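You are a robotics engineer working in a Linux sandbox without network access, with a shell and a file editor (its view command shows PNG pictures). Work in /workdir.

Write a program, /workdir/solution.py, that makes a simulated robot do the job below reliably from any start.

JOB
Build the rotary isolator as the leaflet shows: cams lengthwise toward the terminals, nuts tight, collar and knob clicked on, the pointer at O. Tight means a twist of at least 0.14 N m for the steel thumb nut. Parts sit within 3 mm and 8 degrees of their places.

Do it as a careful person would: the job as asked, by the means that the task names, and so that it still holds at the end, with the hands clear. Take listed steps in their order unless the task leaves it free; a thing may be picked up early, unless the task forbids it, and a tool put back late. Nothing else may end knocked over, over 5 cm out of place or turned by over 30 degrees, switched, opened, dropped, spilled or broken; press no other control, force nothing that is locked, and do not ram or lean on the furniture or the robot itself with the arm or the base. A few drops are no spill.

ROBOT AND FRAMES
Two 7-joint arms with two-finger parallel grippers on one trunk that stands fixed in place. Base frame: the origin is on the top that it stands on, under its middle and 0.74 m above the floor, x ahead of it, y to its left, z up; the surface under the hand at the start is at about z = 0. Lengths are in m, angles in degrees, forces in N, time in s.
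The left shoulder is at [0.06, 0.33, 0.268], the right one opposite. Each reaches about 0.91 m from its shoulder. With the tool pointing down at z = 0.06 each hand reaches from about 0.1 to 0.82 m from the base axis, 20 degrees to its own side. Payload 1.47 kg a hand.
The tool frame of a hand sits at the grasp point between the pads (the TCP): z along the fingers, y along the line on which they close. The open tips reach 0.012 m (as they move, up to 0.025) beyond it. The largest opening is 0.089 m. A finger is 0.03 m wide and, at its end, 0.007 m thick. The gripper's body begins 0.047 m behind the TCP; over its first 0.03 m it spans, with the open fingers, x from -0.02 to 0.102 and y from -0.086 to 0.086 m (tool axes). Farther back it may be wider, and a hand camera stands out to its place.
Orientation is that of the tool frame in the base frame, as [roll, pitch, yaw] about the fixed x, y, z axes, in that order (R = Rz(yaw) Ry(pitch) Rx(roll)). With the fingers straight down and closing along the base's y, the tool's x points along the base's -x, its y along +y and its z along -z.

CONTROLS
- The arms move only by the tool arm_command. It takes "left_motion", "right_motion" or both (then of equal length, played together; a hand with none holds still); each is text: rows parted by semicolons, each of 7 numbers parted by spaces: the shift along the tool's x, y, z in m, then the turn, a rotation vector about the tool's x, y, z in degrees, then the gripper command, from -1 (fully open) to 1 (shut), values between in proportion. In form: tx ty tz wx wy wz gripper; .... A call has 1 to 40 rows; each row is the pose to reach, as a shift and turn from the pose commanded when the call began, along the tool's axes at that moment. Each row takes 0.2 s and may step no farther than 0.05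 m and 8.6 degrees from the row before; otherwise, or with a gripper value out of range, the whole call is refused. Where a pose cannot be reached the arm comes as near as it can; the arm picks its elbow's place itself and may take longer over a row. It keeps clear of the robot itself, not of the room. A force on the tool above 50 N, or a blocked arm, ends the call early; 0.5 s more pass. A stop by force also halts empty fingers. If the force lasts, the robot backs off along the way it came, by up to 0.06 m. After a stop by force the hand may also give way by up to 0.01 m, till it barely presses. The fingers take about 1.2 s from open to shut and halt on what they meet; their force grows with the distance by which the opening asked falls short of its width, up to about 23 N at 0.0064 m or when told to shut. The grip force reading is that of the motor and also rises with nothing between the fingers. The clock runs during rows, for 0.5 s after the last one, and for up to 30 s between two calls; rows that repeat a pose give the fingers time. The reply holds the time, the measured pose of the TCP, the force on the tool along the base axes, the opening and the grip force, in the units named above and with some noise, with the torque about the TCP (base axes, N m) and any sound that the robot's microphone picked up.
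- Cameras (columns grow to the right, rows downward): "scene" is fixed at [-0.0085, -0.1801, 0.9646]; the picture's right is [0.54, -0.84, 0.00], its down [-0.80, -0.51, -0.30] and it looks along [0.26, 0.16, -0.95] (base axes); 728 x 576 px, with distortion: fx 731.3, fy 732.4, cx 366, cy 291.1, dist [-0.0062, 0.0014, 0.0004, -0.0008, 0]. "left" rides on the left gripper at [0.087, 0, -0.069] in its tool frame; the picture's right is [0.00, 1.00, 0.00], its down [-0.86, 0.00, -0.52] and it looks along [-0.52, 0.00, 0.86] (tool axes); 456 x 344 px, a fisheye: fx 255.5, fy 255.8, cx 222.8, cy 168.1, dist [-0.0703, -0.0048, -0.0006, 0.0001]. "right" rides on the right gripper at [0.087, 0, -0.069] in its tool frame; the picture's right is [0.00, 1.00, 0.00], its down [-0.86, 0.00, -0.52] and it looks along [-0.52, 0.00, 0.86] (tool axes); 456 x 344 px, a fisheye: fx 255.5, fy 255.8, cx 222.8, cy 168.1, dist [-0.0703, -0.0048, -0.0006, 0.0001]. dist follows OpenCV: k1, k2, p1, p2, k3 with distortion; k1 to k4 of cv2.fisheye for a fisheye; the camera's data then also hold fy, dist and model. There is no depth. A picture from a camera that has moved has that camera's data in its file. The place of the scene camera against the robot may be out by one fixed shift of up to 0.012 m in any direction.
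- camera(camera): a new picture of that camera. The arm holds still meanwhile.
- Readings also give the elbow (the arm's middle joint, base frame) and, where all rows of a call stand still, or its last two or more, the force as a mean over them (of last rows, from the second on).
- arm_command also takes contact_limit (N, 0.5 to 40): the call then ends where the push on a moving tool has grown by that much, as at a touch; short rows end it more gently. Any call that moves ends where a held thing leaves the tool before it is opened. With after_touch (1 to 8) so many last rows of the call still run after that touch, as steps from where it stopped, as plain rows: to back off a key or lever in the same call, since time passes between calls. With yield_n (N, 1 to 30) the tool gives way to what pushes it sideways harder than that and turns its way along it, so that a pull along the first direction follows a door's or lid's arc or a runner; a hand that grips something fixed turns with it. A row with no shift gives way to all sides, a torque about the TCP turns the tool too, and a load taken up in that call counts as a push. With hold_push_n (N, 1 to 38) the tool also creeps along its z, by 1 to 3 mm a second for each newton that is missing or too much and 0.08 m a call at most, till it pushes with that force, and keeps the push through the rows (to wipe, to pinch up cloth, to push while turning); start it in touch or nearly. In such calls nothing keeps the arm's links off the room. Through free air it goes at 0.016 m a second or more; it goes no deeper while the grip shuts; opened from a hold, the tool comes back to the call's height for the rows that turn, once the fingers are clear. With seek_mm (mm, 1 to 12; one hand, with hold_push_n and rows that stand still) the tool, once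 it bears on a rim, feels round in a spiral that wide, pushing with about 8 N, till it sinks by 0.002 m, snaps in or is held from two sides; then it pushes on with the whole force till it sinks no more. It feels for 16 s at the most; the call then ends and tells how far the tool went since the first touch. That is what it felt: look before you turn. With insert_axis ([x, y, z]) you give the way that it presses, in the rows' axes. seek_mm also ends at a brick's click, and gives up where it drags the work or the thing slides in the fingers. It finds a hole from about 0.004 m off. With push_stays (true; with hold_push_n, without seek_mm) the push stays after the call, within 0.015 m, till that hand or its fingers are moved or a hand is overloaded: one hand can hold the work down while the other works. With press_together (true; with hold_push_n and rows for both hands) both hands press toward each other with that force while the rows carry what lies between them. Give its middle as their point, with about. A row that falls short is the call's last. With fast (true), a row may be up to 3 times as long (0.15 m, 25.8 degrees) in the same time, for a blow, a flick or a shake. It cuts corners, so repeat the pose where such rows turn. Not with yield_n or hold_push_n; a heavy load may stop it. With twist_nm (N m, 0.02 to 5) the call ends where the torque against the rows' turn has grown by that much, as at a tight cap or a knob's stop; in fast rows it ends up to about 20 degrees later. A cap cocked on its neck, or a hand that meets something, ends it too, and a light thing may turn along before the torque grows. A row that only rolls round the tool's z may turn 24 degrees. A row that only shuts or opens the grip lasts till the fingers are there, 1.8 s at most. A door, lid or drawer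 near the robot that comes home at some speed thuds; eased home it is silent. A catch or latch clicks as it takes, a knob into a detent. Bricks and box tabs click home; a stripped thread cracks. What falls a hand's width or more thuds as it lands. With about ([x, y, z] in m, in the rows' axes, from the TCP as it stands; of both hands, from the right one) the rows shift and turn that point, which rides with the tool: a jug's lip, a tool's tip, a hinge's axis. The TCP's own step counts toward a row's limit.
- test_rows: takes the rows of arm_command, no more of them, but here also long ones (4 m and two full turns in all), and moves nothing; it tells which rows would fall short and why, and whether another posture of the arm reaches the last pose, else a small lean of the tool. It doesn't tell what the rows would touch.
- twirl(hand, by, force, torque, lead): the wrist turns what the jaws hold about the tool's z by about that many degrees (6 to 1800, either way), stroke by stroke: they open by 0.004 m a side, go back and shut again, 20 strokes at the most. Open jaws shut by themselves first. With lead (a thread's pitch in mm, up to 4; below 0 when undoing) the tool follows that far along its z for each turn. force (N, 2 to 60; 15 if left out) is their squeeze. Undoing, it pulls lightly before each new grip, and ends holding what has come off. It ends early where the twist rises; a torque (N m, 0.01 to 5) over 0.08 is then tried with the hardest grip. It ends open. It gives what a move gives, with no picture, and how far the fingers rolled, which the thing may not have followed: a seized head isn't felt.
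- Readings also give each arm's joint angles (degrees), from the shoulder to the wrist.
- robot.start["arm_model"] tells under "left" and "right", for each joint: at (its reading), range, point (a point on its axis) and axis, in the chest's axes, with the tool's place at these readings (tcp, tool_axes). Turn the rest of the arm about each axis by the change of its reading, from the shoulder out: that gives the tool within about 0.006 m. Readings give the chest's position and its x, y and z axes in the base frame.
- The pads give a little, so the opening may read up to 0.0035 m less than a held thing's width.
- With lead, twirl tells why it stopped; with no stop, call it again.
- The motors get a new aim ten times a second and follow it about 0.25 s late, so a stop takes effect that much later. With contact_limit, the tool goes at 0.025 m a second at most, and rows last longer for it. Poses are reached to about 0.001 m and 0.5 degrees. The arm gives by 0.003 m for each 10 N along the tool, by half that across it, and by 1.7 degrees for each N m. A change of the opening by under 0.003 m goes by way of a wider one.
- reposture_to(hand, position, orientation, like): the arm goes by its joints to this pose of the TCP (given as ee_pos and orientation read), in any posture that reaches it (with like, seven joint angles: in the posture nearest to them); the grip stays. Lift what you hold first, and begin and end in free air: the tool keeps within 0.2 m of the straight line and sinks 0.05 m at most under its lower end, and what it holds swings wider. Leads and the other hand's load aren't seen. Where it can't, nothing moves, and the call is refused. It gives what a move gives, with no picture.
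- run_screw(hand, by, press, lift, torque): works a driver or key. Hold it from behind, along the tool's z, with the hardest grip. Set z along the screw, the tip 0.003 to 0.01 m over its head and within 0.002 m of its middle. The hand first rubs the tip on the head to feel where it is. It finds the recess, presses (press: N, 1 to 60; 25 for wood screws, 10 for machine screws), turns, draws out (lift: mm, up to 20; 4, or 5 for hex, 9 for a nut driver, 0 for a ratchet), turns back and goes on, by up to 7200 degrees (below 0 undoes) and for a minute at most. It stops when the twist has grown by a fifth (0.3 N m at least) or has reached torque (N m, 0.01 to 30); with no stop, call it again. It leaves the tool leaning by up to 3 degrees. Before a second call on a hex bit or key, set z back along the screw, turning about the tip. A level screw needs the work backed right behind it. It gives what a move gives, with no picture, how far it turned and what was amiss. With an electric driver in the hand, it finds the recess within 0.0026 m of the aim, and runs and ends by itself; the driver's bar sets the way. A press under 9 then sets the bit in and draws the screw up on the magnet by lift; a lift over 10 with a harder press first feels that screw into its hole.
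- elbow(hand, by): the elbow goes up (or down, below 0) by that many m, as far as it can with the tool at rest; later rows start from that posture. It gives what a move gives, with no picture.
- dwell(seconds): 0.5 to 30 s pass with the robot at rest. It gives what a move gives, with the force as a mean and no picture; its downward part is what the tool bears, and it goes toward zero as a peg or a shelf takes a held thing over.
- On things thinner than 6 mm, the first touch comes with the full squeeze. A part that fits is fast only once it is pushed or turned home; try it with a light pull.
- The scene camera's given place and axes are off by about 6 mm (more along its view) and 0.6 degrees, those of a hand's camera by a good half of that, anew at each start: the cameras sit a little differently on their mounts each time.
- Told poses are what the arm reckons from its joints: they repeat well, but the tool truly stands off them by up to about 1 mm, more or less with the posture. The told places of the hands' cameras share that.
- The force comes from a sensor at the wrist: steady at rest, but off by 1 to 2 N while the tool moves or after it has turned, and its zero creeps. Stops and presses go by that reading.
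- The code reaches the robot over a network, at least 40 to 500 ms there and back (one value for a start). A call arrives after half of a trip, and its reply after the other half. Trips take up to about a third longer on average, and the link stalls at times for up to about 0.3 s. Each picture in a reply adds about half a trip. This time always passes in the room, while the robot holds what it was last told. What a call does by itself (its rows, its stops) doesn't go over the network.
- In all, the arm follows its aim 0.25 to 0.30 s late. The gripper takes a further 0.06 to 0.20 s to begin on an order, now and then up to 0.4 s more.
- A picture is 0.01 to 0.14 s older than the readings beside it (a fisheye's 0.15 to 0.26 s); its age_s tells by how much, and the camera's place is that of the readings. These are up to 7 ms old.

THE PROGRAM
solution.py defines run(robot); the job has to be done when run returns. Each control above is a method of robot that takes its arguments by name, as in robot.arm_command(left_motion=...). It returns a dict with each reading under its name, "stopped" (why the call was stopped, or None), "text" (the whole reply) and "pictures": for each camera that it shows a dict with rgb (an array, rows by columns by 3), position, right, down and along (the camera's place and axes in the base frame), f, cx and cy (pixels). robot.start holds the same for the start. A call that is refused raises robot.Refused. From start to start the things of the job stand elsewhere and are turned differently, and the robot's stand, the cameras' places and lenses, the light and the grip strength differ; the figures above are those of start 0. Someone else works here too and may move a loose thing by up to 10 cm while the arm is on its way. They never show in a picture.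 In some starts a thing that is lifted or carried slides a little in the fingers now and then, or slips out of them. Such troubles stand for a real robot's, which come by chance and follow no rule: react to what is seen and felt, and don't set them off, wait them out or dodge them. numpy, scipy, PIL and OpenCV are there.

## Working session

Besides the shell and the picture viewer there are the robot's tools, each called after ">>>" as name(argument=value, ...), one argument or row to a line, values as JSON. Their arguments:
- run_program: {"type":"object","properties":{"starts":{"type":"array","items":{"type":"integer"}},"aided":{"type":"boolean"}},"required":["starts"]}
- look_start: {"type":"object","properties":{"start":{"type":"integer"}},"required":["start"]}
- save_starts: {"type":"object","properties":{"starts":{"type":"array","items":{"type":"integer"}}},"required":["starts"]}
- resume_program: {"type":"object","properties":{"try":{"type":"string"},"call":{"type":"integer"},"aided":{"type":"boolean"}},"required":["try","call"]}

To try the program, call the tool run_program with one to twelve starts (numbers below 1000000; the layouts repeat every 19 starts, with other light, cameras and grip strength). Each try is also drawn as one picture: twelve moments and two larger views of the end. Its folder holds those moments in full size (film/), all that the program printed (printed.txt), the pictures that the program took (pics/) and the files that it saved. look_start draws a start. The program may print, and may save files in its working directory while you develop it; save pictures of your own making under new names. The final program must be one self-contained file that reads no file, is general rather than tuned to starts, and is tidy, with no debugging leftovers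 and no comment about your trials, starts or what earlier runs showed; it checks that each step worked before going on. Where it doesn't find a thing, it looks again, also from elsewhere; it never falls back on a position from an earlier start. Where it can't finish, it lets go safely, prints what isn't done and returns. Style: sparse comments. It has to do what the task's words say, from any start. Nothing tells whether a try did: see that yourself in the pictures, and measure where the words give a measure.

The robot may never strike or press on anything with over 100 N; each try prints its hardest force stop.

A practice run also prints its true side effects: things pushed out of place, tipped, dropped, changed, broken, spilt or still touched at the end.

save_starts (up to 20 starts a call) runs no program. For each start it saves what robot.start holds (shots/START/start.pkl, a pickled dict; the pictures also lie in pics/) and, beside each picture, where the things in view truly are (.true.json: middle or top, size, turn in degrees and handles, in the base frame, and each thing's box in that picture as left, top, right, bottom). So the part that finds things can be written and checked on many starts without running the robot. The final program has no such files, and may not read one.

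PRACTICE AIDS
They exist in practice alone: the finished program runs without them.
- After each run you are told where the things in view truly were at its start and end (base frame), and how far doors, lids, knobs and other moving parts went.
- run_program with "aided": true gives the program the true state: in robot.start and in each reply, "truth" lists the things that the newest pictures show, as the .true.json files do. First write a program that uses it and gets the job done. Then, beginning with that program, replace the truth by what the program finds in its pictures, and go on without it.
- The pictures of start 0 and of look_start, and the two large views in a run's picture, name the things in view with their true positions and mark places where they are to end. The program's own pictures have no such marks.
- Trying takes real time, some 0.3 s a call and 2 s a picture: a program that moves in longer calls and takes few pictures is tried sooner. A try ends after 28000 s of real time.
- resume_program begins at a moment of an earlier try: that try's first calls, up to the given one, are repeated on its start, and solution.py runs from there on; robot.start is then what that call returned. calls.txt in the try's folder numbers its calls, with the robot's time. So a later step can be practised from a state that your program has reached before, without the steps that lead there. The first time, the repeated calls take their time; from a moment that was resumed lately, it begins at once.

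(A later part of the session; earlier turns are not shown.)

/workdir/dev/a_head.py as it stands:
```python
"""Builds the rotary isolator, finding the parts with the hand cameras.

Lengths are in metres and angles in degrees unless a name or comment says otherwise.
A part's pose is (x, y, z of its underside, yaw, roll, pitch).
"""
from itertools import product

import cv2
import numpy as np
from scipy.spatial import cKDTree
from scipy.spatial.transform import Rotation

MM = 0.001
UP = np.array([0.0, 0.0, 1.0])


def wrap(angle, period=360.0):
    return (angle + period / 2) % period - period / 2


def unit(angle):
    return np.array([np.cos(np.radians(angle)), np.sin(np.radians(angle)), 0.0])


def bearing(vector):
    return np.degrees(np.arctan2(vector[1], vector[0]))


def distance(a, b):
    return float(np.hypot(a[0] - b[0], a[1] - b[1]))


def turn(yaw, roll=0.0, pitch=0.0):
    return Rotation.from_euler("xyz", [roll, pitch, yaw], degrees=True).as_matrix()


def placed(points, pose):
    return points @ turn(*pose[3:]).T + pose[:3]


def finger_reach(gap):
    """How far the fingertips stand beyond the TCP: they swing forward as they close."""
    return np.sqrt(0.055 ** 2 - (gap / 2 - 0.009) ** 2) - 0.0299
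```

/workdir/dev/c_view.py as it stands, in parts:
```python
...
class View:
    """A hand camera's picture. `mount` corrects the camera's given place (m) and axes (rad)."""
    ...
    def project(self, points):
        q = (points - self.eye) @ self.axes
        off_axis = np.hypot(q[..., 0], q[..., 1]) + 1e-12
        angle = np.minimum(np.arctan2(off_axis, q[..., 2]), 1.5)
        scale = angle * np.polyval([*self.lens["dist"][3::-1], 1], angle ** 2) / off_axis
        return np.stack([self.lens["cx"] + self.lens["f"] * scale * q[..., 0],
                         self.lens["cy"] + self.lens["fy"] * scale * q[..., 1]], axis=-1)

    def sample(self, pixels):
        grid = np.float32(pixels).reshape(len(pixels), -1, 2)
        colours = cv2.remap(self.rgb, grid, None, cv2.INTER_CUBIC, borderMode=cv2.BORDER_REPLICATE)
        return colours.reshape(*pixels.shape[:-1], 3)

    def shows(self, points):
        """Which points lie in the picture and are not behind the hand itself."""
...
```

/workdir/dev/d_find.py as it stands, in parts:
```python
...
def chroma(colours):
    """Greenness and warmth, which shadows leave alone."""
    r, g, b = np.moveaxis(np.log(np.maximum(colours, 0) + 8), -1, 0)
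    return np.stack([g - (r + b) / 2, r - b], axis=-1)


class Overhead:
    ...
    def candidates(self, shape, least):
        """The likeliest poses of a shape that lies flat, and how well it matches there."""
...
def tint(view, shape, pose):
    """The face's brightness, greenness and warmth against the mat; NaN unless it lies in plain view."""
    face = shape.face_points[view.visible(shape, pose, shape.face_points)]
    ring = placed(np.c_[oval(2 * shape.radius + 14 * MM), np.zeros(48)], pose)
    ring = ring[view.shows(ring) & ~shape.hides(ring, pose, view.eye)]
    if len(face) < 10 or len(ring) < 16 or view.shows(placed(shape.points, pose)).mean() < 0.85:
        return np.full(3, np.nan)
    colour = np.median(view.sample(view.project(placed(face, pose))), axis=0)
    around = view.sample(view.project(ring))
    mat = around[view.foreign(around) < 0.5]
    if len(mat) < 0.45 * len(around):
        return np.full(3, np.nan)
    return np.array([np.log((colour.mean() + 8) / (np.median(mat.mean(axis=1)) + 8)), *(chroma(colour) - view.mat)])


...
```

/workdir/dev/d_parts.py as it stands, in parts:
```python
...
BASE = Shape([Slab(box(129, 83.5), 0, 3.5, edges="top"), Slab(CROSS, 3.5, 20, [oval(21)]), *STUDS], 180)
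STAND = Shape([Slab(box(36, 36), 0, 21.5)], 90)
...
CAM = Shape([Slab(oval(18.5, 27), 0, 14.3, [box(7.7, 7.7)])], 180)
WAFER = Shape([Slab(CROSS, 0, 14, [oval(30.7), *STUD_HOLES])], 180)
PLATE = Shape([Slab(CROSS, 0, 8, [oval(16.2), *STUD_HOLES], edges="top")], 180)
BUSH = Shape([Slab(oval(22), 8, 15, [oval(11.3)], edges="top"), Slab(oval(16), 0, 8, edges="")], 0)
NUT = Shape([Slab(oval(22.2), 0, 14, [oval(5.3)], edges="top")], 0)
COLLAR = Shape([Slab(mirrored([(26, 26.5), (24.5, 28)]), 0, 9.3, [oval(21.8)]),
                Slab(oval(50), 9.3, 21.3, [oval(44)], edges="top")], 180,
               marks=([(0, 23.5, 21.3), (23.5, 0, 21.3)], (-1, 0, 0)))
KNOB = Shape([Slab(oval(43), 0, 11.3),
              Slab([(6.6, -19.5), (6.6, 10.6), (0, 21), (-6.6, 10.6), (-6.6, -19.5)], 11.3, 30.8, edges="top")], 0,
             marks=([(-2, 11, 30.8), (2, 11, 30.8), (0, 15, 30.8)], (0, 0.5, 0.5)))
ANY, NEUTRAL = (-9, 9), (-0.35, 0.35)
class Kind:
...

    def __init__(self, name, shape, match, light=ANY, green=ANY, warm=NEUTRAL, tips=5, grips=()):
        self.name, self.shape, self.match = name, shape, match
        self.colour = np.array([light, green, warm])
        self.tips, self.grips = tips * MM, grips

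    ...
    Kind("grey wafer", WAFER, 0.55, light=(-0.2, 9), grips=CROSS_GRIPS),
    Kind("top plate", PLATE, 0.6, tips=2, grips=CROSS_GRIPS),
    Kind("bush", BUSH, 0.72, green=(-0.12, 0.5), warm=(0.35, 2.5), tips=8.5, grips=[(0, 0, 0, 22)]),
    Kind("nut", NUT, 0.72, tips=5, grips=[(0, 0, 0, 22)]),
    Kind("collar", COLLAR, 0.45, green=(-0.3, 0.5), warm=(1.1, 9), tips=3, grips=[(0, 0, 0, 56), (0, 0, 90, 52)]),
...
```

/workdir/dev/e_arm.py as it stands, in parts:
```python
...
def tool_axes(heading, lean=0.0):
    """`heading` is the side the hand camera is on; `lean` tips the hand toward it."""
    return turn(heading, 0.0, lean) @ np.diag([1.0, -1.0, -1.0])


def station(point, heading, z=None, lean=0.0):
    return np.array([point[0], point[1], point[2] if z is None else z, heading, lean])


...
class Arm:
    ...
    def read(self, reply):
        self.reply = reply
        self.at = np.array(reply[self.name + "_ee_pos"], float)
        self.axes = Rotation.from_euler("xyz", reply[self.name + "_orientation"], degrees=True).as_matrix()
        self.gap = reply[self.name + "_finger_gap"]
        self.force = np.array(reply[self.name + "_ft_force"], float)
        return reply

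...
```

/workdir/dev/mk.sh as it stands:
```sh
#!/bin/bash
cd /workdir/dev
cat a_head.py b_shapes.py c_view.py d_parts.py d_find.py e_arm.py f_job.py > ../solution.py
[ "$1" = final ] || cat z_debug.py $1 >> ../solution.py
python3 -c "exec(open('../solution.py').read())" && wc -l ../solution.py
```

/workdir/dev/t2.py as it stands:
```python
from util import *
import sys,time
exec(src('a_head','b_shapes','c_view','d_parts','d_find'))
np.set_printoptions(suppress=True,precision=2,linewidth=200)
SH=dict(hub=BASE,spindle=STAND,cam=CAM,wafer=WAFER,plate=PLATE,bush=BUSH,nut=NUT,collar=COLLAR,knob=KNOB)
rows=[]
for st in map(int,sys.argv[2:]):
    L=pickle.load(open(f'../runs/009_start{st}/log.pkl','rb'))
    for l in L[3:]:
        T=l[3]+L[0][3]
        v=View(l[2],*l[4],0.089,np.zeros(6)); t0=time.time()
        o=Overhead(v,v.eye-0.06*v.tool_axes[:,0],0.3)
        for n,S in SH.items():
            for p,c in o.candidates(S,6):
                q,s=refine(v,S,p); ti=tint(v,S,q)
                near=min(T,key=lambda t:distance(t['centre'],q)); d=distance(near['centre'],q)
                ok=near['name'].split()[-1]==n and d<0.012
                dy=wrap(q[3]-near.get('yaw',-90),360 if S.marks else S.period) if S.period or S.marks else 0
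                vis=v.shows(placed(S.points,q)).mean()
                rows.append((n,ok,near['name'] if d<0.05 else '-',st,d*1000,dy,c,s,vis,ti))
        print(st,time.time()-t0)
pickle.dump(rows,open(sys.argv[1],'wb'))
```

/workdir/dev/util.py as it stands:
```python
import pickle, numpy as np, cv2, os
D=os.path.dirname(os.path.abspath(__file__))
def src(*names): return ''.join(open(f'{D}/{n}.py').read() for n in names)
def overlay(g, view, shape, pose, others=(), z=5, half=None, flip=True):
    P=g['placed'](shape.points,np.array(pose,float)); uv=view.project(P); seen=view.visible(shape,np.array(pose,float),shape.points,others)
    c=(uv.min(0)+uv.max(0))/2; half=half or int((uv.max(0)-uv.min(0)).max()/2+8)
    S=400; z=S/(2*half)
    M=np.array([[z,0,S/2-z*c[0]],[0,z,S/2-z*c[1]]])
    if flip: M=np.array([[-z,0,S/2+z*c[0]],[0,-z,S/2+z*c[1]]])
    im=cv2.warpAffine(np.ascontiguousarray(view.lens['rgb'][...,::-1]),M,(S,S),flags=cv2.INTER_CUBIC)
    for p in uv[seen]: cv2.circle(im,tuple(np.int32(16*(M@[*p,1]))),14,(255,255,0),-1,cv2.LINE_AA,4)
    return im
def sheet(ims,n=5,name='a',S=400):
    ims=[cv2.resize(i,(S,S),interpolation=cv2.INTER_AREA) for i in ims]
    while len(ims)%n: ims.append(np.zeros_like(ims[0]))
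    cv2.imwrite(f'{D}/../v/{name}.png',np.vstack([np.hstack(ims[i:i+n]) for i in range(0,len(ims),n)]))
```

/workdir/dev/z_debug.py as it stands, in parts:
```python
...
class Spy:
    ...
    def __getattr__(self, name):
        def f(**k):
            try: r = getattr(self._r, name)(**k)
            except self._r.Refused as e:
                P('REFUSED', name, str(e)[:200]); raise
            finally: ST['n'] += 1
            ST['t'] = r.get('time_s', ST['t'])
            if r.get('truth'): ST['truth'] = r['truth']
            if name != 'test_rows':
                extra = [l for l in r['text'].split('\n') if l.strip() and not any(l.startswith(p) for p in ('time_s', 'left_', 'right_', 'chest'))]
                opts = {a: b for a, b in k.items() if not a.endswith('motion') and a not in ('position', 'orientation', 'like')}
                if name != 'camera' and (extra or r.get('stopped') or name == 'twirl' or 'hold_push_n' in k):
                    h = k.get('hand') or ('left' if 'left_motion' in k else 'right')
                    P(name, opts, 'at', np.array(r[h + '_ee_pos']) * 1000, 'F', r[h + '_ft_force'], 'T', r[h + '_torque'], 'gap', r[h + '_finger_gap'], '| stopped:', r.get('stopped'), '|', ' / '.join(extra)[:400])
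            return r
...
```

View /workdir/v/a.png

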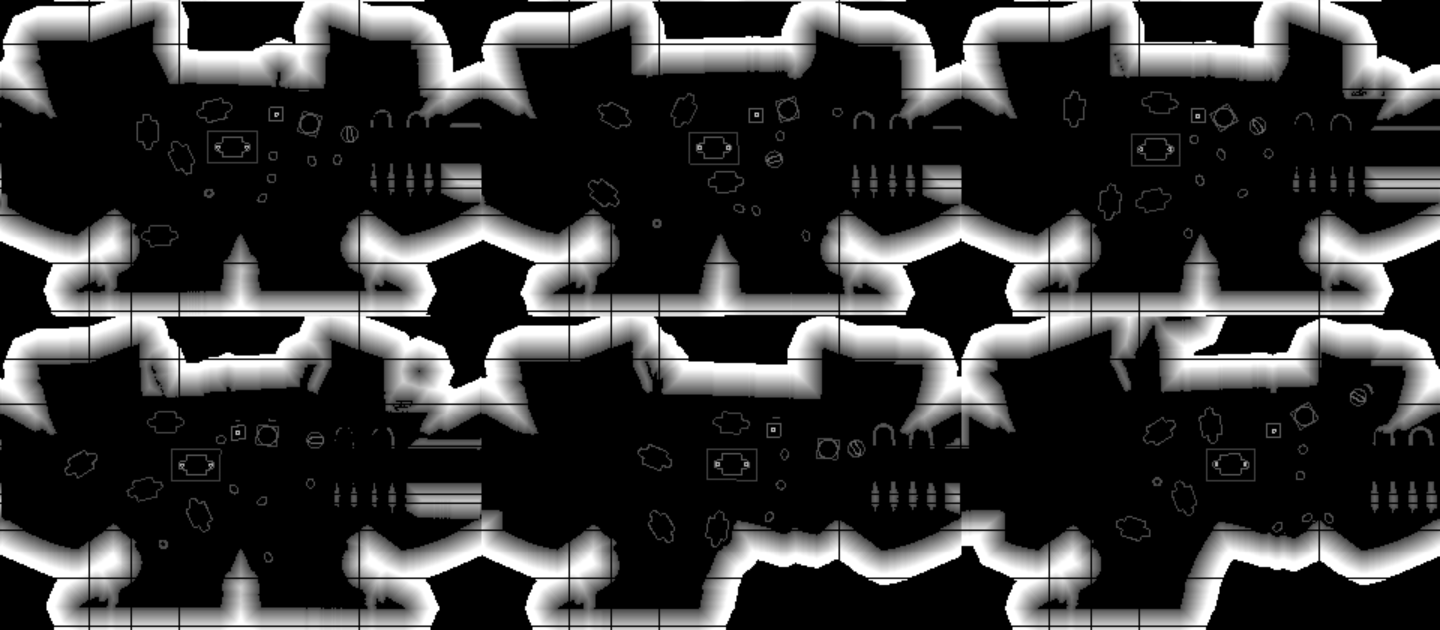

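```bash
cd /workdir/dev; python3 - <<'EOF'
s=open('d_find.py').read()
s=s.replace('''    """The face's brightness, greenness and warmth against the mat; NaN unless it lies in plain view."""''','''    """The face's brightness, greenness, warmth and patchiness; NaN unless it lies in plain view on the mat."""''')
s=s.replace("np.full(3, np.nan)","np.full(4, np.nan)")
s=s.replace('''    colour = np.median(view.sample(view.project(placed(face, pose))), axis=0)
''','''    colours = view.sample(view.project(placed(face, pose)))
    colour = np.median(colours, axis=0)
    patchy = np.percentile(np.linalg.norm(chroma(colours) - chroma(colour), axis=1), 96)
''').replace('''    return np.array([np.log((colour.mean() + 8) / (np.median(mat.mean(axis=1)) + 8)), *(chroma(colour) - view.mat)])''','''    light = np.log((colour.mean() + 8) / (np.median(mat.mean(axis=1)) + 8))
    return np.array([light, *(chroma(colour) - view.mat), patchy])''')
open('d_find.py','w').write(s)
s=open('t2.py').read()
s=s.replace("o.candidates(S,6)","o.candidates(S,.5)").replace("hub=BASE,spindle=STAND,cam=CAM,wafer=WAFER,plate=PLATE,bush=BUSH,nut=NUT,collar=COLLAR,knob=KNOB","wafer=WAFER,plate=PLATE,bush=BUSH,nut=NUT")
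open('t2.py','w').write(s)
EOF
export OMP_NUM_THREADS=1; (python3 t2.py /tmp/r1 19 20 21 >/tmp/o1 & python3 t2.py /tmp/r2 22 23 24 >/tmp/o2; wait); python3 - <<'EOF'
import pickle,numpy as np
np.set_printoptions(suppress=True,precision=2,linewidth=200)
R=pickle.load(open('/tmp/r1','rb'))+pickle.load(open('/tmp/r2','rb'))
R=[r for r in R if not np.isnan(r[9][0]) and r[4]<12]
for k in sorted({(r[0],r[2]) for r in R}):
    A=np.array([[r[6]+r[7],*r[9]] for r in R if (r[0],r[2])==k]); print(k,len(A),'q',np.percentile(A[:,0],[0,50,100]),'patchy',np.percentile(A[:,4],[0,10,50,90,100]))
EOF
```

```text
('bush', 'brass bush') 11 q [1.57 1.75 1.94] patchy [0.05 0.05 0.14 0.23 0.29]
('bush', 'red plug') 2 q [0.89 0.91 0.93] patchy [0.89 0.89 0.89 0.9  0.9 ]
('bush', 'steel thumb nut') 41 q [1.2  1.42 1.57] patchy [0.01 0.02 0.03 0.04 0.06]
('bush', 'white cam') 45 q [1.14 1.26 1.38] patchy [0.02 0.03 0.06 0.11 0.14]
('nut', 'brass bush') 11 q [1.59 1.69 1.8 ] patchy [0.25 0.3  0.36 0.43 0.74]
('nut', 'red plug') 6 q [0.85 0.93 1.04] patchy [0.76 0.77 0.83 0.9  0.91]
('nut', 'steel thumb nut') 42 q [1.49 1.81 1.95] patchy [0.01 0.01 0.04 0.06 0.07]
('nut', 'white cam') 44 q [1.17 1.34 1.58] patchy [0.03 0.03 0.05 0.09 0.11]
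('plate', 'black contact wafer') 9 q [1.11 1.36 1.53] patchy [0.49 0.64 0.73 0.77 0.77]
('plate', 'brown contact wafer') 14 q [1.23 1.48 1.62] patchy [0.49 0.54 0.63 0.66 0.72]
('plate', 'grey contact wafer') 19 q [1.27 1.44 1.67] patchy [0.11 0.13 0.56 0.63 0.74]
('plate', 'orange collar') 15 q [0.89 0.98 1.07] patchy [0.97 1.31 1.51 1.79 1.88]
('plate', 'top plate') 18 q [1.44 1.68 1.91] patchy [0.01 0.01 0.03 0.06 0.09]
('wafer', 'black contact wafer') 11 q [1.47 1.6  1.75] patchy [0.47 0.68 0.75 0.81 0.81]
('wafer', 'brown contact wafer') 15 q [1.33 1.6  1.75] patchy [0.21 0.23 0.26 0.3  0.35]
('wafer', 'grey contact wafer') 19 q [1.4  1.65 1.81] patchy [0.05 0.1  0.61 0.7  0.77]
('wafer', 'orange collar') 1 q [0.83 0.83 0.83] patchy [1.45 1.45 1.45 1.45 1.45]
('wafer', 'top plate') 17 q [1.06 1.27 1.47] patchy [0.01 0.03 0.04 0.09 0.13]
```

```bash
cd /workdir/dev; python3 - <<'EOF'
s=open('d_parts.py').read()
s=s.replace("warm=NEUTRAL, tips=5, grips=()):","warm=NEUTRAL, patchy=9, tips=5, grips=()):").replace("[light, green, warm]","[light, green, warm, (0, patchy)]")
s=s.replace('PLATE, 0.6, tips=2','PLATE, 0.6, patchy=0.25, tips=2').replace('NUT, 0.72, tips=5','NUT, 0.72, patchy=0.2')
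open('d_parts.py','w').write(s)
EOF
./mk.sh
```

```text
1055 ../solution.py
```

>>> run_program(
  starts=[14,8],
  aided=true,
)

```text
start 14: the program ran to its end; ended at 296 s after 159 calls; force stops 0; side effects: none; picture: runs/013_start14/film.png
truly, at the start (base frame, m): square spindle middle [0.415, -0.095, 0.046], turned -90.0 degrees; brown contact wafer middle [0.319, 0.221, 0.007], turned 93.0 degrees; white cam middle [0.209, -0.103, 0.007], turned 29.0 degrees; black contact wafer middle [0.156, 0.15, 0.007], turned -56.0 degrees; white cam middle [0.362, -0.103, 0.007], turned 43.0 degrees; grey contact wafer middle [0.199, 0.038, 0.007], turned -174.0 degrees; white cam middle [0.098, -0.116, 0.007], turned 140.0 degrees; top plate middle [0.424, -0.019, 0.004], turned -92.0 degrees; brass bush middle [0.253, 0.151, 0.008], turned 102.0 degrees; steel thumb nut middle [0.269, -0.083, 0.007], turned -27.0 degrees; steel thumb nut middle [0.295, -0.29, 0.007], turned -47.0 degrees; orange collar middle [0.413, -0.18, 0.011], turned -58.0 degrees; red pointer knob middle [0.422, -0.312, 0.016], turned 164.0 degrees; leaflet middle [0.595, 0.023, 0.133], turned -98.0 degrees; detent hub middle [0.325, 0.02, 0.012], turned to 0.0 degrees (shut 0.0, open 90.0); red lead middle [0.342, -0.38, 0.003]
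truly, at the end (base frame, m): square spindle middle [0.325, 0.02, 0.05], turned -90.0 degrees; brown contact wafer middle [0.325, 0.02, 0.027], turned 90.0 degrees; white cam middle [0.325, 0.02, 0.027], turned -90.0 degrees; black contact wafer middle [0.156, 0.15, 0.007], turned -56.0 degrees; grey contact wafer middle [0.199, 0.038, 0.007], turned -174.0 degrees; white cam middle [0.325, 0.021, 0.041], turned 90.0 degrees; top plate middle [0.424, -0.019, 0.004], turned -92.0 degrees; brass bush middle [0.253, 0.151, 0.008], turned 102.0 degrees; steel thumb nut middle [0.269, -0.083, 0.007], turned -27.0 degrees; steel thumb nut middle [0.295, -0.29, 0.007], turned -47.0 degrees; orange collar middle [0.413, -0.18, 0.011], turned -58.0 degrees; red pointer knob middle [0.422, -0.312, 0.016], turned 164.0 degrees; red plug middle [0.223, -0.404, 0.006], turned -90.0 degrees; yellow plug middle [0.223, -0.454, 0.006], turned -90.0 degrees; red plug middle [0.223, -0.356, 0.006], turned -90.0 degrees; red lead middle [0.342, -0.38, 0.003]
truly, parts that move: detent hub turns from 0 (shut) to 90 (open) degrees: 0 at the start, 0 to 0 on the way, 0 at the end
 of: [120.0, -230.0]
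[145 270] arm_command {'contact_limit': 8} at [325.1  19.3 116.1] F [0.4, 0.1, 0.3] T [-0.02, 0.06, 0.0] gap 0.0183 | stopped: None | right joints allow a turn about the tool's z of: [120.0, -230.0]
[146 275] arm_command {'contact_limit': 8} at [324.6  20.3  64.8] F [0.5, -0.2, 0.0] T [0.03, 0.06, 0.0] gap 0.0183 | stopped: None | right joints allow a turn about the tool's z of: [120.0, -270.0]
[146 275] release cam [324.73  20.46  34.4 ] [90.  -0.  -0.3] F [ 0.5 -0.2  0. ]
[147 276] arm_command {} at [324.7  20.3  64.9] F [0.1, -0.2, 0.2] T [0.03, 0.01, 0.0] gap 0.0245 | stopped: None | right joints allow a turn about the tool's z of: [120.0, -270.0]
[148 278] arm_command {} at [324.7  20.  144.7] F [0.0, -0.2, -0.2] T [0.04, 0.0, 0.0] gap 0.0245 | stopped: None | right joints allow a turn about the tool's z of: [120.0, -220.0]
[150 282] arm_command {} at [ 279.  -419.2  283.3] F [-0.1, -0.7, 0.3] T [0.08, 0.0, 0.03] gap 0.0245 | stopped: None | right joints allow a turn about the tool's z of: [360.0, -190.0]
[152 284] plan black wafer left (0, 0, 0, 54) lean 0 [163.34 155.26  27.07] [303.8   0. ] room 33 
[153 288] arm_command {} at [164.  155.2 145.5] F [0.1, 0.0, 0.2] T [0.0, 0.02, 0.0] gap 0.0883 | stopped: None | left joints allow a turn about the tool's z of: [240.0, -150.0]
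[155 291] arm_command {} at [154.9 149.4  48.7] F [0.1, -0.2, 0.2] T [0.03, 0.0, 0.0] gap 0.0691 | stopped: None | left joints allow a turn about the tool's z of: [170.0, 0.0]
[157 293] arm_command {} at [154.7 149.5  42.9] F [0.2, 0.0, 0.3] T [0.0, 0.02, 0.0] gap 0.0691 | stopped: None | left joints allow a turn about the tool's z of: [170.0, 0.0]
[158 295] arm_command {'contact_limit': 5} at [154.7 149.4  42.9] F [-0.1, 0.1, 0.0] T [-0.01, -0.01, 0.0] gap 0.0691 | stopped: None | left hand out of reach, approached as far as the arm can: row 1 (row 1: the arm would meet the robot's body; short by 0.004 m and 0.0 degrees) / left joints allow a turn about the tool's z of: [170.0, 0.0]
[159 296] arm_command {} at [154.7 149.4  42.9] F [0.0, 0.0, 0.1] T [0.0, 0.0, 0.0] gap 0.0691 | stopped: None | left hand out of reach, approached as far as the arm can: row 1 (row 1: the arm would meet the robot's body; short by 0.016 m and 0.0 degrees) / left joints allow a turn about the tool's z of: [170.0, 0.0]
Stopped because the left hand fell short. Not fitted: black wafer, cam, grey wafer, top plate, bush, nut, nut, collar, knob.
[159 296] end; real 426 s, 34 pictures

start 8: the program ran to its end; ended at 338 s after 180 calls; force stops 0; side effects: none; picture: runs/013_start8/film.png
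truly, at the start (base frame, m): square spindle middle [0.415, -0.145, 0.046], turned -90.0 degrees; brown contact wafer middle [0.454, 0.183, 0.007], turned 86.0 degrees; white cam middle [0.25, -0.112, 0.007], turned 131.0 degrees; black contact wafer middle [0.172, 0.132, 0.007], turned -70.0 degrees; white cam middle [0.134, -0.13, 0.007], turned -90.0 degrees; grey contact wafer middle [0.284, 0.128, 0.007], turned 22.0 degrees; white cam middle [0.236, -0.279, 0.007], turned -47.0 degrees; top plate middle [0.177, -0.039, 0.004], turned 87.0 degrees; brass bush middle [0.407, -0.082, 0.008], turned -46.0 degrees; steel thumb nut middle [0.359, -0.164, 0.007], turned -140.0 degrees; steel thumb nut middle [0.307, -0.363, 0.007], turned 74.0 degrees; orange collar middle [0.34, -0.252, 0.011], turned 58.0 degrees; red pointer knob middle [0.369, -0.367, 0.016], turned -141.0 degrees; leaflet middle [0.573, -0.102, 0.133], turned -84.0 degrees; red lead middle [0.342, -0.43, 0.003]; yellow lead middle [0.342, -0.528, 0.003]
truly, at the end (base frame, m): square spindle middle [0.325, -0.03, 0.05], turned -90.0 degrees; brown contact wafer middle [0.325, -0.03, 0.027], turned -90.0 degrees; white cam middle [0.25, -0.112, 0.007], turned 131.0 degrees; black contact wafer middle [0.325, -0.03, 0.041], turned -90.0 degrees; white cam middle [0.325, -0.03, 0.041], turned -89.0 degrees; grey contact wafer middle [0.284, 0.128, 0.007], turned 22.0 degrees; top plate middle [0.177, -0.039, 0.004], turned 87.0 degrees; brass bush middle [0.407, -0.082, 0.008], turned -46.0 degrees; steel thumb nut middle [0.359, -0.164, 0.007], turned -140.0 degrees; steel thumb nut middle [0.307, -0.363, 0.007], turned 74.0 degrees; orange collar middle [0.34, -0.252, 0.011], turned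 58.0 degrees; red pointer knob middle [0.369, -0.367, 0.016], turned -141.0 degrees; leaflet middle [0.573, -0.102, 0.133], turned -84.0 degrees; red plug middle [0.223, -0.406, 0.006], turned -90.0 degrees; red plug middle [0.223, -0.454, 0.006], turned -90.0 degrees; red lead middle [0.342, -0.43, 0.003]
truly, parts that move: detent hub turns from 0 (shut) to 90 (open) degrees: 0 at the start, 0 to 0 on the way, -0 at the end
.0, -210.0]
[171 305] fit slid d [ 0.58  0.35 -0.69] [ 0.2 -0.   0.7] score 0.62 expected [326.66 -30.75 118.9 ] [90.1  0.3  0.1]truth [327. -30.] z[0.118, 0.133] yaw -90.0 tilt 0
[172 306] arm_command {} at [325.  -30.1 110.7] F [0.1, 0.1, -0.4] T [-0.01, 0.02, 0.0] gap 0.054 | stopped: None | left joints allow a turn about the tool's z of: [180.0, -210.0]
[173 308] arm_command {} at [327.  -30.7 108.7] F [0.0, 0.4, -0.5] T [-0.06, 0.01, 0.0] gap 0.054 | stopped: None | left joints allow a turn about the tool's z of: [180.0, -210.0]
[174 309] arm_command {} at [326.2 -29.4 108.4] F [0.0, 0.0, -0.5] T [-0.01, 0.01, 0.0] gap 0.054 | stopped: None | left joints allow a turn about the tool's z of: [180.0, -210.0]
[175 311] arm_command {} at [326.  -30.3 109.6] F [0.0, 0.0, -0.5] T [-0.01, 0.0, -0.01] gap 0.054 | stopped: None | left joints allow a turn about the tool's z of: [180.0, -210.0]
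[176 312] arm_command {} at [326.1 -30.3 108.2] F [0.2, 0.0, -0.4] T [0.0, 0.03, -0.01] gap 0.054 | stopped: None | left joints allow a turn about the tool's z of: [180.0, -210.0]
[177 314] arm_command {'contact_limit': 8} at [325.3 -30.4 104.4] F [-0.5, 0.3, -0.5] T [-0.01, -0.02, -0.01] gap 0.054 | stopped: stopped in row 7 (left hand): the force on the tool changed by as much as was asked; the commanded pose now lies on the row's line, as far along as the tool got | left joints allow a turn about the tool's z of: [180.0, -210.0] / stopped in row 7 (left hand): the force on the tool changed by as much as was asked; the commanded pose now lies on the row's line, as far along as the tool got
[178 334] arm_command {'hold_push_n': 10, 'seek_mm': 4} at [324.3 -29.8  59.3] F [8.3, -1.6, 6.4] T [-0.14, -0.15, 0.24] gap 0.054 | stopped: None | left joints allow a turn about the tool's z of: [180.0, -210.0] / the left tool went since the first touch: [-0.0012, 0.0007, -0.0017]
[178 334] release black wafer [324.25 -30.18  32.5 ] [89.9  0.1  0.8] F [ 8.3 -1.6  6.4]
[179 336] arm_command {} at [324.5 -29.8  59.2] F [0.0, 0.2, -0.1] T [-0.03, 0.01, 0.0] gap 0.0605 | stopped: None | left joints allow a turn about the tool's z of: [180.0, -210.0]
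[180 338] arm_command {} at [317.3 -28.6 138.4] F [0.0, 0.3, -0.1] T [-0.04, 0.0, 0.0] gap 0.0605 | stopped: None | left joints allow a turn about the tool's z of: [140.0, -210.0]
Stopped because the left hand fell short. Not fitted: black wafer, cam, grey wafer, top plate, bush, nut, nut, collar, knob.
[180 338] end; real 542 s, 39 pictures
```

```bash
cd /workdir; sed -i "s/for p in ('time_s', 'left_', 'right_', 'chest'))\]/for p in ('time_s', 'left_', 'right_', 'chest', 'stopped in')) and 'joints allow' not in l]/" dev/z_debug.py; for s in 8 14; do grep -v "stopped: None | [a-z]* joints allow a turn about the tool's z of: \[[-0-9., ]*\]$" runs/013_start$s/printed.txt | cut -c1-330; done; tail -5 runs/013_start8/calls.txt | cut -c1-600
```

```text
[41 84] fit calibrate d [0.59 1.78 0.  ] [0.2 0.  0. ] score 0.79 
[41 84] base left [326.01 -30.23   0.  ] [270.   0.   0.] mount [ 1.73  0.5   0.19  2.23  2.35 -3.37]
[56 108] fit calibrate d [0.68 2.89 0.  ] [0.2 0.  0. ] score 0.84 
[56 108] base right [326.1  -29.12   0.  ] [270.1   0.    0. ] mount [-0.17  1.68  6.9   1.91 -4.06  3.48]
[56 108] loose collar 342,-247,419 q1.22; knob 373,-365,217 q1.41; cam 240,-279,133 q1.90; cam 136,-129,90 q1.85; nut 312,-364,0 q1.78; brown wafer 455,180,86 q1.51; spindle 414,-148,-0 q1.53; cam 250,-114,131 q1.90; nut 359,-166,0 q1.86; bush 408,-85,0 q1.79; grey wafer 284,131,22 q1.79; black wafer 173,137,109 q1.68
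[57 108] plan spindle right (0, 0, 0, 8) lean 0 [ 414.32 -147.79   74.87] [-0.1  0. ] room 23 
[67 126] take spindle [ 416.11 -144.5     4.  ] [-0.1  0.   0. ] gap 0.0079 offset [ 0.34  0.   71.1 ] truth [ 415. -145.] z[0.004, 0.088] yaw -90.0 tilt 0
[68 128] == insert spindle [326.1  -29.12   8.  ] [360.1   0.    0. ]
[70 130] fit slid d [-0.18  0.12  0.08] [-0.2  0.  -0.7] score 0.87 expected [326.49 -28.23 111.7 ] [ 0.1  0.3 -0.3]truth [325. -29.] z[0.111, 0.196] yaw -90.0 tilt 1
[76 140] arm_command {'contact_limit': 8} at [326.2 -28.4  89. ] F [-0.8, -0.3, -0.2] T [-0.02, -0.03, 0.0] gap 0.0079 | stopped: stopped in row 8 (right hand): the force on the tool changed by as much as was asked; the commanded pose now lies on the row's line, as far along as the tool got | right joints allow a turn about the 
[77 143] arm_command {'hold_push_n': 10, 'seek_mm': 4} at [326.9 -29.   79. ] F [-0.8, -0.4, 0.9] T [-0.04, -0.08, -0.01] gap 0.0079 | stopped: stopped in row 2 (right hand): it sank and bears again, or is held from two sides; the commanded pose is now the measured one | right joints allow a turn about the tool's z of: [120.0, -
[77 143] release spindle [327.98 -29.24   7.91] [ 0.5 -0.2 -0.7] F [-0.8 -0.4  0.9]
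[81 146] plan cam right (0, 0, 90, 18.5) lean 0 [ 240.05 -279.01   30.1 ] [402.7   0. ] room 47 
[88 158] take cam [ 237.3  -278.49   -0.  ] [132.5   0.    0. ] gap 0.0185 offset [-0.24 -0.05 30.3 ] truth [ 236. -279.] z[0.0, 0.014] yaw -47.0 tilt 0
[89 160] == insert cam [326.1  -29.12  20.  ] [450.1   0.    0. ]
[91 163] fit slid d [-0.75 -0.44 -1.  ] [ 2.3 -1.4 -1.2] score 0.68 expected [326.07 -28.8  115.3 ] [90.  0.  0.]truth [325. -30.] z[0.115, 0.129] yaw -90.0 tilt 0
[97 176] release cam [326.17 -29.65  25.4 ] [90.   0.   0.1] F [-0.1  0.2 -0.3]
[103 185] plan brown wafer left (0, 0, 0, 54) lean 0 [454.71 180.18  27.07] [86.  0.] room 25 
[112 201] take brown wafer [455.38 182.37   0.  ] [86.2  0.   0. ] gap 0.054 offset [-0.33 -0.09 27.4 ] truth [456. 183.] z[0.0, 0.014] yaw 86.0 tilt 0
[113 203] == insert brown wafer [326.01 -30.23  20.  ] [270.   0.   0.]
[115 209] fit slid d [ 0.91  1.24 -1.1 ] [0.2 0.2 0.1] score 0.69 expected [325.19 -29.51 117.1 ] [-90.    0.2  -0.1]truth [325. -29.] z[0.117, 0.131] yaw -90.0 tilt 0
[122 222] release brown wafer [325.6  -30.07  21.1 ] [-90.1   0.2   0.2] F [-3.7 -1.2  0.6]
[128 234] plan cam right (0, 0, 90, 18.5) lean 0 [ 135.42 -129.72   30.1 ] [359.5   0. ] room 28 
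[135 246] take cam [ 134.67 -129.31   -0.  ] [89.  0.  0.] gap 0.0185 offset [ 0.22 -0.05 29.9 ] truth [ 134. -130.] z[0.0, 0.014] yaw -90.0 tilt 0
[136 248] == insert cam [326.1  -29.12  34.  ] [450.1   0.    0. ]
[138 250] fit slid d [-0.56 -0.49 -0.58] [ 1.4 -1.   1.8] score 0.66 expected [326.07 -28.65 115.4 ] [90.  -0.2 -0.1]truth [325. -29.] z[0.115, 0.129] yaw -89.0 tilt 0
[142 260] release cam [325.87 -29.35  34.5 ] [90.  -0.2 -0.1] F [-0.6  0.   0.1]
[148 268] plan black wafer left (0, 0, 0, 54) lean 0 [173.33 136.91  27.07] [289.5   0. ] room 22 
[153 277] GRAB FAILED black wafer
[153 277] SEARCH left (0.19, 0.13, 0.2, -120, 10)
[156 280] SEARCH left (0.13, 0.1, 0.2, -30, 5)
[160 286] plan black wafer left (0, 0, 0, 54) lean 0 [124.53  72.7   27.07] [288.1   0. ] room 48 
[168 301] take black wafer [124.3  72.9   0. ] [-251.9    0.     0. ] gap 0.054 offset [-0.04  0.05 26.8 ] truth [125.  73.] z[0.0, 0.014] yaw -72.0 tilt 0
[169 302] == insert black wafer [326.01 -30.23  34.  ] [450.   0.   0.]
[171 305] fit slid d [ 0.58  0.35 -0.69] [ 0.2 -0.   0.7] score 0.62 expected [326.66 -30.75 118.9 ] [90.1  0.3  0.1]truth [327. -30.] z[0.118, 0.133] yaw -90.0 tilt 0
[177 314] arm_command {'contact_limit': 8} at [325.3 -30.4 104.4] F [-0.5, 0.3, -0.5] T [-0.01, -0.02, -0.01] gap 0.054 | stopped: stopped in row 7 (left hand): the force on the tool changed by as much as was asked; the commanded pose now lies on the row's line, as far along as the tool got | left joints allow a turn about the t
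[178 334] arm_command {'hold_push_n': 10, 'seek_mm': 4} at [324.3 -29.8  59.3] F [8.3, -1.6, 6.4] T [-0.14, -0.15, 0.24] gap 0.054 | stopped: None | left joints allow a turn about the tool's z of: [180.0, -210.0] / the left tool went since the first touch: [-0.0012, 0.0007, -0.0017]
[178 334] release black wafer [324.25 -30.18  32.5 ] [89.9  0.1  0.8] F [ 8.3 -1.6  6.4]
Stopped because the left hand fell short. Not fitted: black wafer, cam, grey wafer, top plate, bush, nut, nut, collar, knob.
[180 338] end; real 542 s, 39 pictures
[41 87] fit calibrate d [ 4.06 -0.54  0.  ] [-0.4  0.   0. ] score 0.80 
[41 87] base left [324.6   19.34   0.  ] [269.9   0.    0. ] mount [ 1.07  4.01 -4.73 -2.78 -3.11  3.38]
[56 113] fit calibrate d [ 4.57 -0.38  0.  ] [-0.3  0.   0. ] score 0.79 
[56 113] base right [325.11  19.5    0.  ] [269.9   0.    0. ] mount [-2.32  1.7   5.98  5.72  4.78 -0.94]
[56 113] loose knob 424,-313,171 q1.47; cam 211,-97,30 q1.79; cam 96,-109,142 q1.69; nut 296,-289,0 q1.50; top plate 418,-19,88 q1.62; collar 408,-175,303 q1.24; nut 268,-81,0 q1.95; spindle 410,-93,0 q1.42; cam 358,-100,46 q1.84; black wafer 163,155,124 q1.47; brown wafer 322,224,93 q1.44; bush 258,155,0 q1.66
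[57 113] plan spindle right (0, 0, 0, 8) lean 0 [409.85 -92.83  74.87] [0.2 0. ] room 33 
[64 129] take spindle [414.94 -96.11   4.  ] [0.2 0.  0. ] gap 0.0081 offset [-0.23  0.26 71.5 ] truth [415. -96.] z[0.004, 0.088] yaw -90.0 tilt 0
[65 131] == insert spindle [325.11  19.5    8.  ] [359.9   0.    0. ]
[67 133] fit slid d [ 0.04 -0.08  0.03] [-0.   0.2 -0.3] score 0.83 expected [324.52  19.76 112.5 ] [ 0.1 -0.1  0.1]truth [325.  20.] z[0.113, 0.197] yaw -90.0 tilt 0
[72 142] release spindle [325.05  19.21   8.9 ] [ 0.1 -0.3  0. ] F [-1.5  2.1  1. ]
[76 145] plan cam right (0, 0, 90, 18.5) lean 0 [210.63 -96.96  30.1 ] [120.   0.] room 16 
[90 170] take cam [ 210.29 -102.61   -0.  ] [28.7  0.   0. ] gap 0.0183 offset [-0.86  0.16 29.4 ] truth [ 210. -102.] z[0.0, 0.014] yaw 29.0 tilt 0
[91 172] == insert cam [325.11  19.5   20.  ] [269.9   0.    0. ]
[93 176] fit slid d [-0.4  -0.46 -0.35] [0.7 1.6 1.5] score 0.64 expected [325.19  19.69 115.4 ] [-89.7  -0.2  -0.2]truth [325.  20.] z[0.115, 0.129] yaw -90.0 tilt 0
[100 191] release cam [324.89  19.9   26.6 ] [-90.3  -0.2  -0.2] F [0.1 0.  0.5]
[106 201] plan brown wafer left (0, 0, 0, 54) lean 0 [322.04 223.91  27.07] [273.4   0. ] room 41 
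[118 221] take brown wafer [319.4  220.83   0.  ] [-267.    0.    0.] gap 0.0539 offset [-0.07  0.05 27.2 ] truth [319. 221.] z[0.0, 0.014] yaw 93.0 tilt 0
[119 223] == insert brown wafer [324.6   19.34  20.  ] [449.9   0.    0. ]
[121 225] fit slid d [-1.06  0.2  -0.4 ] [-0.  -0.   0.3] score 0.72 expected [324.65  18.77 118.1 ] [90.   0.1 -0.1]truth [325.  19.] z[0.118, 0.132] yaw 90.0 tilt 0
[125 236] release brown wafer [324.25  19.67  20.7 ] [90.   0.1 -0.1] F [ 0.3  0.1 -0.5]
[130 244] plan cam right (0, 0, 90, 18.5) lean 0 [  98.19 -116.32   30.1 ] [410.7   0. ] room 56 
[138 258] take cam [  98.69 -116.6     0.  ] [139.9   0.    0. ] gap 0.0183 offset [ 0.24 -0.05 30.4 ] truth [  99. -116.] z[0.0, 0.014] yaw 140.0 tilt 0
[139 260] == insert cam [325.11  19.5   34.  ] [449.9   0.    0. ]
[141 263] fit slid d [-0.07 -0.25 -0.23] [ 0.7 -2.1 -1.7] score 0.67 expected [325.93  19.15 114.5 ] [89.9  0.2 -0.1]truth [326.  19.] z[0.114, 0.128] yaw 90.0 tilt 0
[146 275] release cam [324.73  20.46  34.4 ] [90.  -0.  -0.3] F [ 0.5 -0.2  0. ]
[152 284] plan black wafer left (0, 0, 0, 54) lean 0 [163.34 155.26  27.07] [303.8   0. ] room 33 
[158 295] arm_command {'contact_limit': 5} at [154.7 149.4  42.9] F [-0.1, 0.1, 0.0] T [-0.01, -0.01, 0.0] gap 0.0691 | stopped: None | left hand out of reach, approached as far as the arm can: row 1 (row 1: the arm would meet the robot's body; short by 0.004 m and 0.0 degrees) / left joints allow a turn about the tool's z of: [
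[159 296] arm_command {} at [154.7 149.4  42.9] F [0.0, 0.0, 0.1] T [0.0, 0.0, 0.0] gap 0.0691 | stopped: None | left hand out of reach, approached as far as the arm can: row 1 (row 1: the arm would meet the robot's body; short by 0.016 m and 0.0 degrees) / left joints allow a turn about the tool's z of: [170.0, 0.0]
Stopped because the left hand fell short. Not fitted: black wafer, cam, grey wafer, top plate, bush, nut, nut, collar, knob.
[159 296] end; real 426 s, 34 pictures
176 312.0 s arm_command
177 314.1 s arm_command
178 334.3 s arm_command
179 336.1 s arm_command
180 337.6 s arm_command
```

View /workdir/runs/013_start8/film.png

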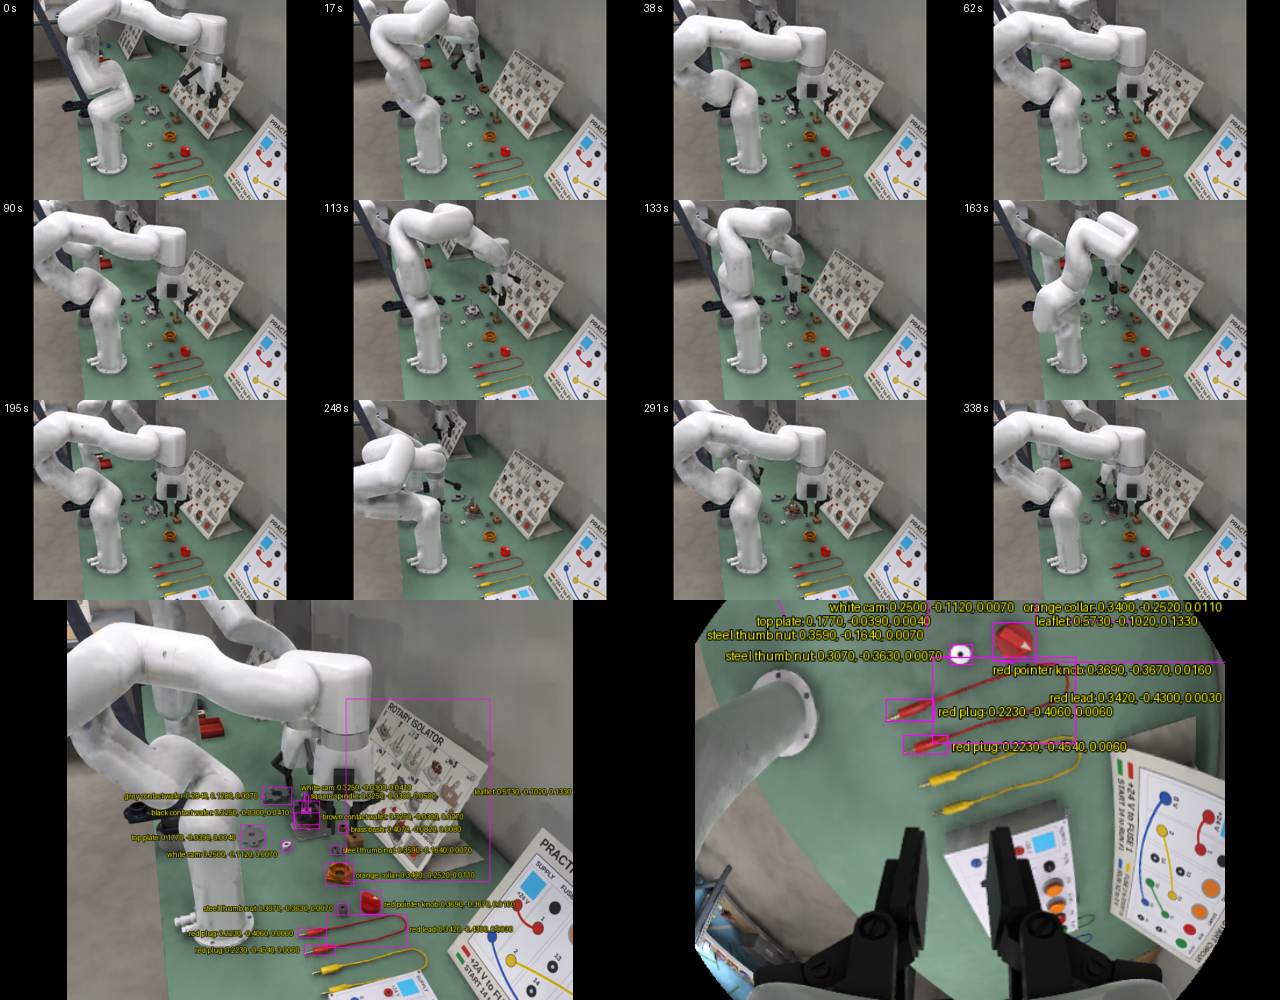

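```bash
cd /workdir/dev; cat > t6.py <<'EOF'
from util import *
exec(src('a_head','b_shapes','c_view','d_parts','d_find','e_arm'))
l=pickle.load(open('../runs/013_start8/log.pkl','rb'))[0]
def view(stop):
    R=tool_axes(*stop[3:]); p=dict(l['pic']); T=R@l['axes'].T
    p['position']=stop[:3]+T@(np.array(p['position'])-l['at'])
    for k in ('right','down','along'): p[k]=T@np.array(p[k])
    return View(p,stop[:3],R,.089,np.zeros(6))
G=np.moveaxis(np.mgrid[-0.05:0.6:.005,-0.6:0.6:.005,0.014:1],0,-1)[:,:,0]
def cover(looks):
    tot=np.zeros(G.shape[:2])
    for side in (1,-1):
        for x,y,z,h,lean in looks:
            v=view(station((x,side*y,z),side*h,lean=lean))
            m=v.shows(G)&(np.linalg.norm(G-v.eye,axis=2)<1.5*v.eye[2])
            tot+=cv2.erode(np.uint8(m),cv2.getStructuringElement(cv2.MORPH_ELLIPSE,(19,19)))
    im=cv2.cvtColor(np.uint8(np.minimum(tot,4)*60),cv2.COLOR_GRAY2BGR)
    for p in PARTS: cv2.circle(im,(int((p[1]+.6)/.005),int((p[0]+.05)/.005)),1,(0,0,255),-1)
    for s in (1,-1): cv2.circle(im,(int((s*.33+.6)/.005),22),12,(255,0,0),1)
    return cv2.resize(im[::-1,::-1],None,fx=3,fy=3,interpolation=0)
import json,glob
PARTS=set()
for f in glob.glob('../shots/*/**/*.true.json',recursive=True):
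    d=json.load(open(f)); d=d if isinstance(d,list) else d.get('things',d)
    PARTS|={tuple(t['centre']) for t in d if any(k in t['name'] for k in ('wafer','cam','plate','bush','nut','collar','knob'))}
A=[(0.36,0.30,0.22,-160,10),(0.34,0.04,0.22,180,10),(0.19,0.13,0.20,-120,10),(0.27,0.36,0.22,0,0)]
B=[(0.36,0.06,0.22,180,10),(0.22,0.08,0.22,-150,10),(0.22,0.16,0.22,0,0),(0.30,0.38,0.22,0,0),(0.42,0.30,0.22,-160,10)]
C=[(0.40,0.10,0.24,180,5),(0.21,0.0,0.24,-90,5),(0.33,0.25,0.24,-90,5),(0.27,0.36,0.24,0,0)]
D=[(0.42,0.16,0.20,180,5),(0.22,0.10,0.20,0,0),(0.40,0.44,0.20,-120,5),(0.24,0.46,0.20,-60,5),(0.30,0.24,0.20,-90,5),(0.13,0.10,0.20,-30,5)]
I=[cover(x) for x in (A,B,C,D)]
cv2.imwrite('../v/a.png',np.vstack([np.hstack(I[:2]),np.hstack(I[2:])]))
EOF
python3 t6.py
```

```text
(no output)
```

View /workdir/v/a.png

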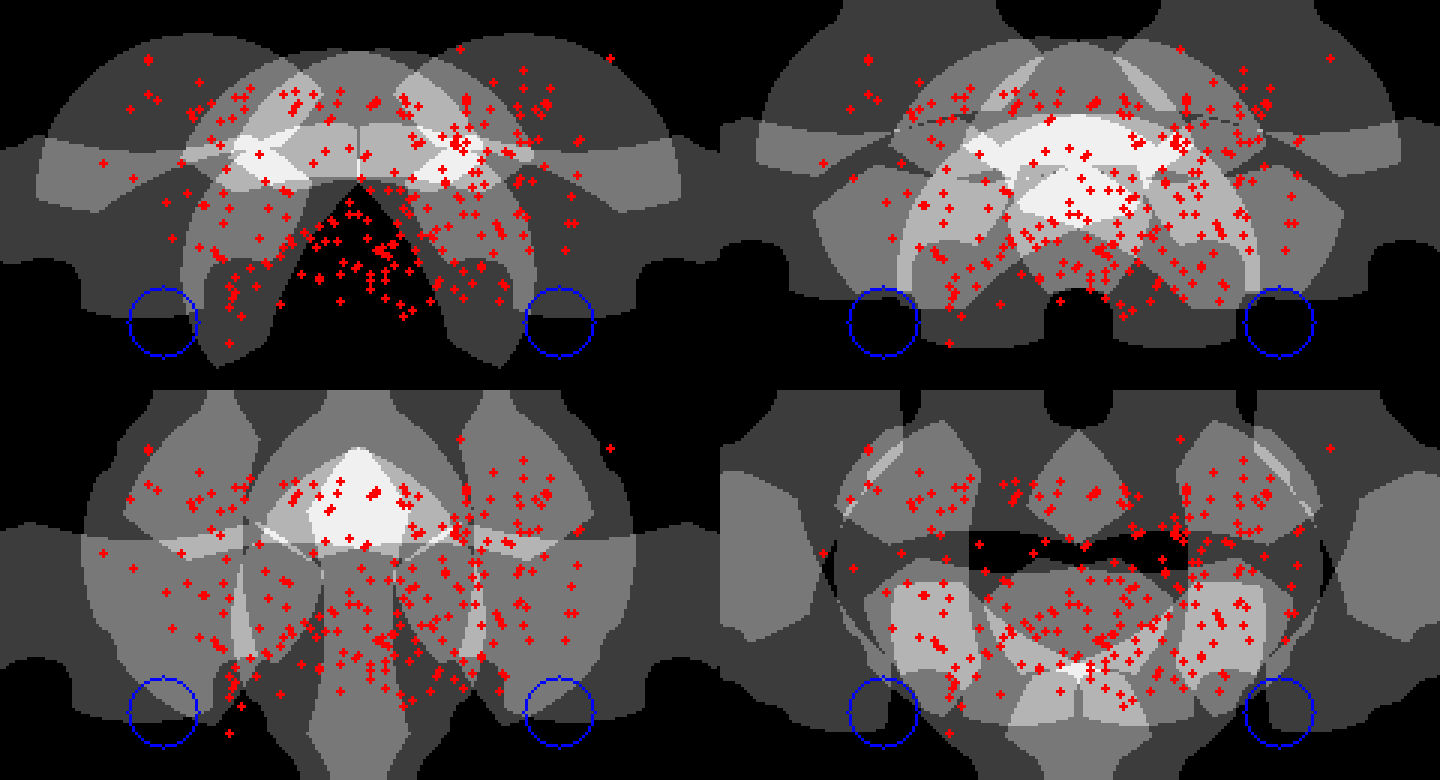

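```bash
cd /workdir; cat > solution.py <<'EOF'
import numpy as np
def run(robot):
    def show(r): print(r['time_s'], r['left_ee_pos'], r['left_orientation'], r['left_ft_force'], r['left_joint angles'], r['stopped'] if 'stopped' in r else '')
    show(robot.start)
    g = 1 - 2 * .0605 / .0889
    r = robot.arm_command(left_motion=';'.join('0 0 %f 0 0 0 %f' % (z, g) for z in (-.043, -.0858, -.0858, -.0858))); show(r); print(r['text'])
    for _ in range(3): show(robot.dwell(seconds=0.5))
    z = 0
    for d in (.004, -.004, .002, .002, -.002, -.002):
        show(robot.arm_command(left_motion='0 0 %f 0 0 0 %f' % (d, g))); show(robot.dwell(seconds=1.0))
EOF
```

```text
(no output)
```

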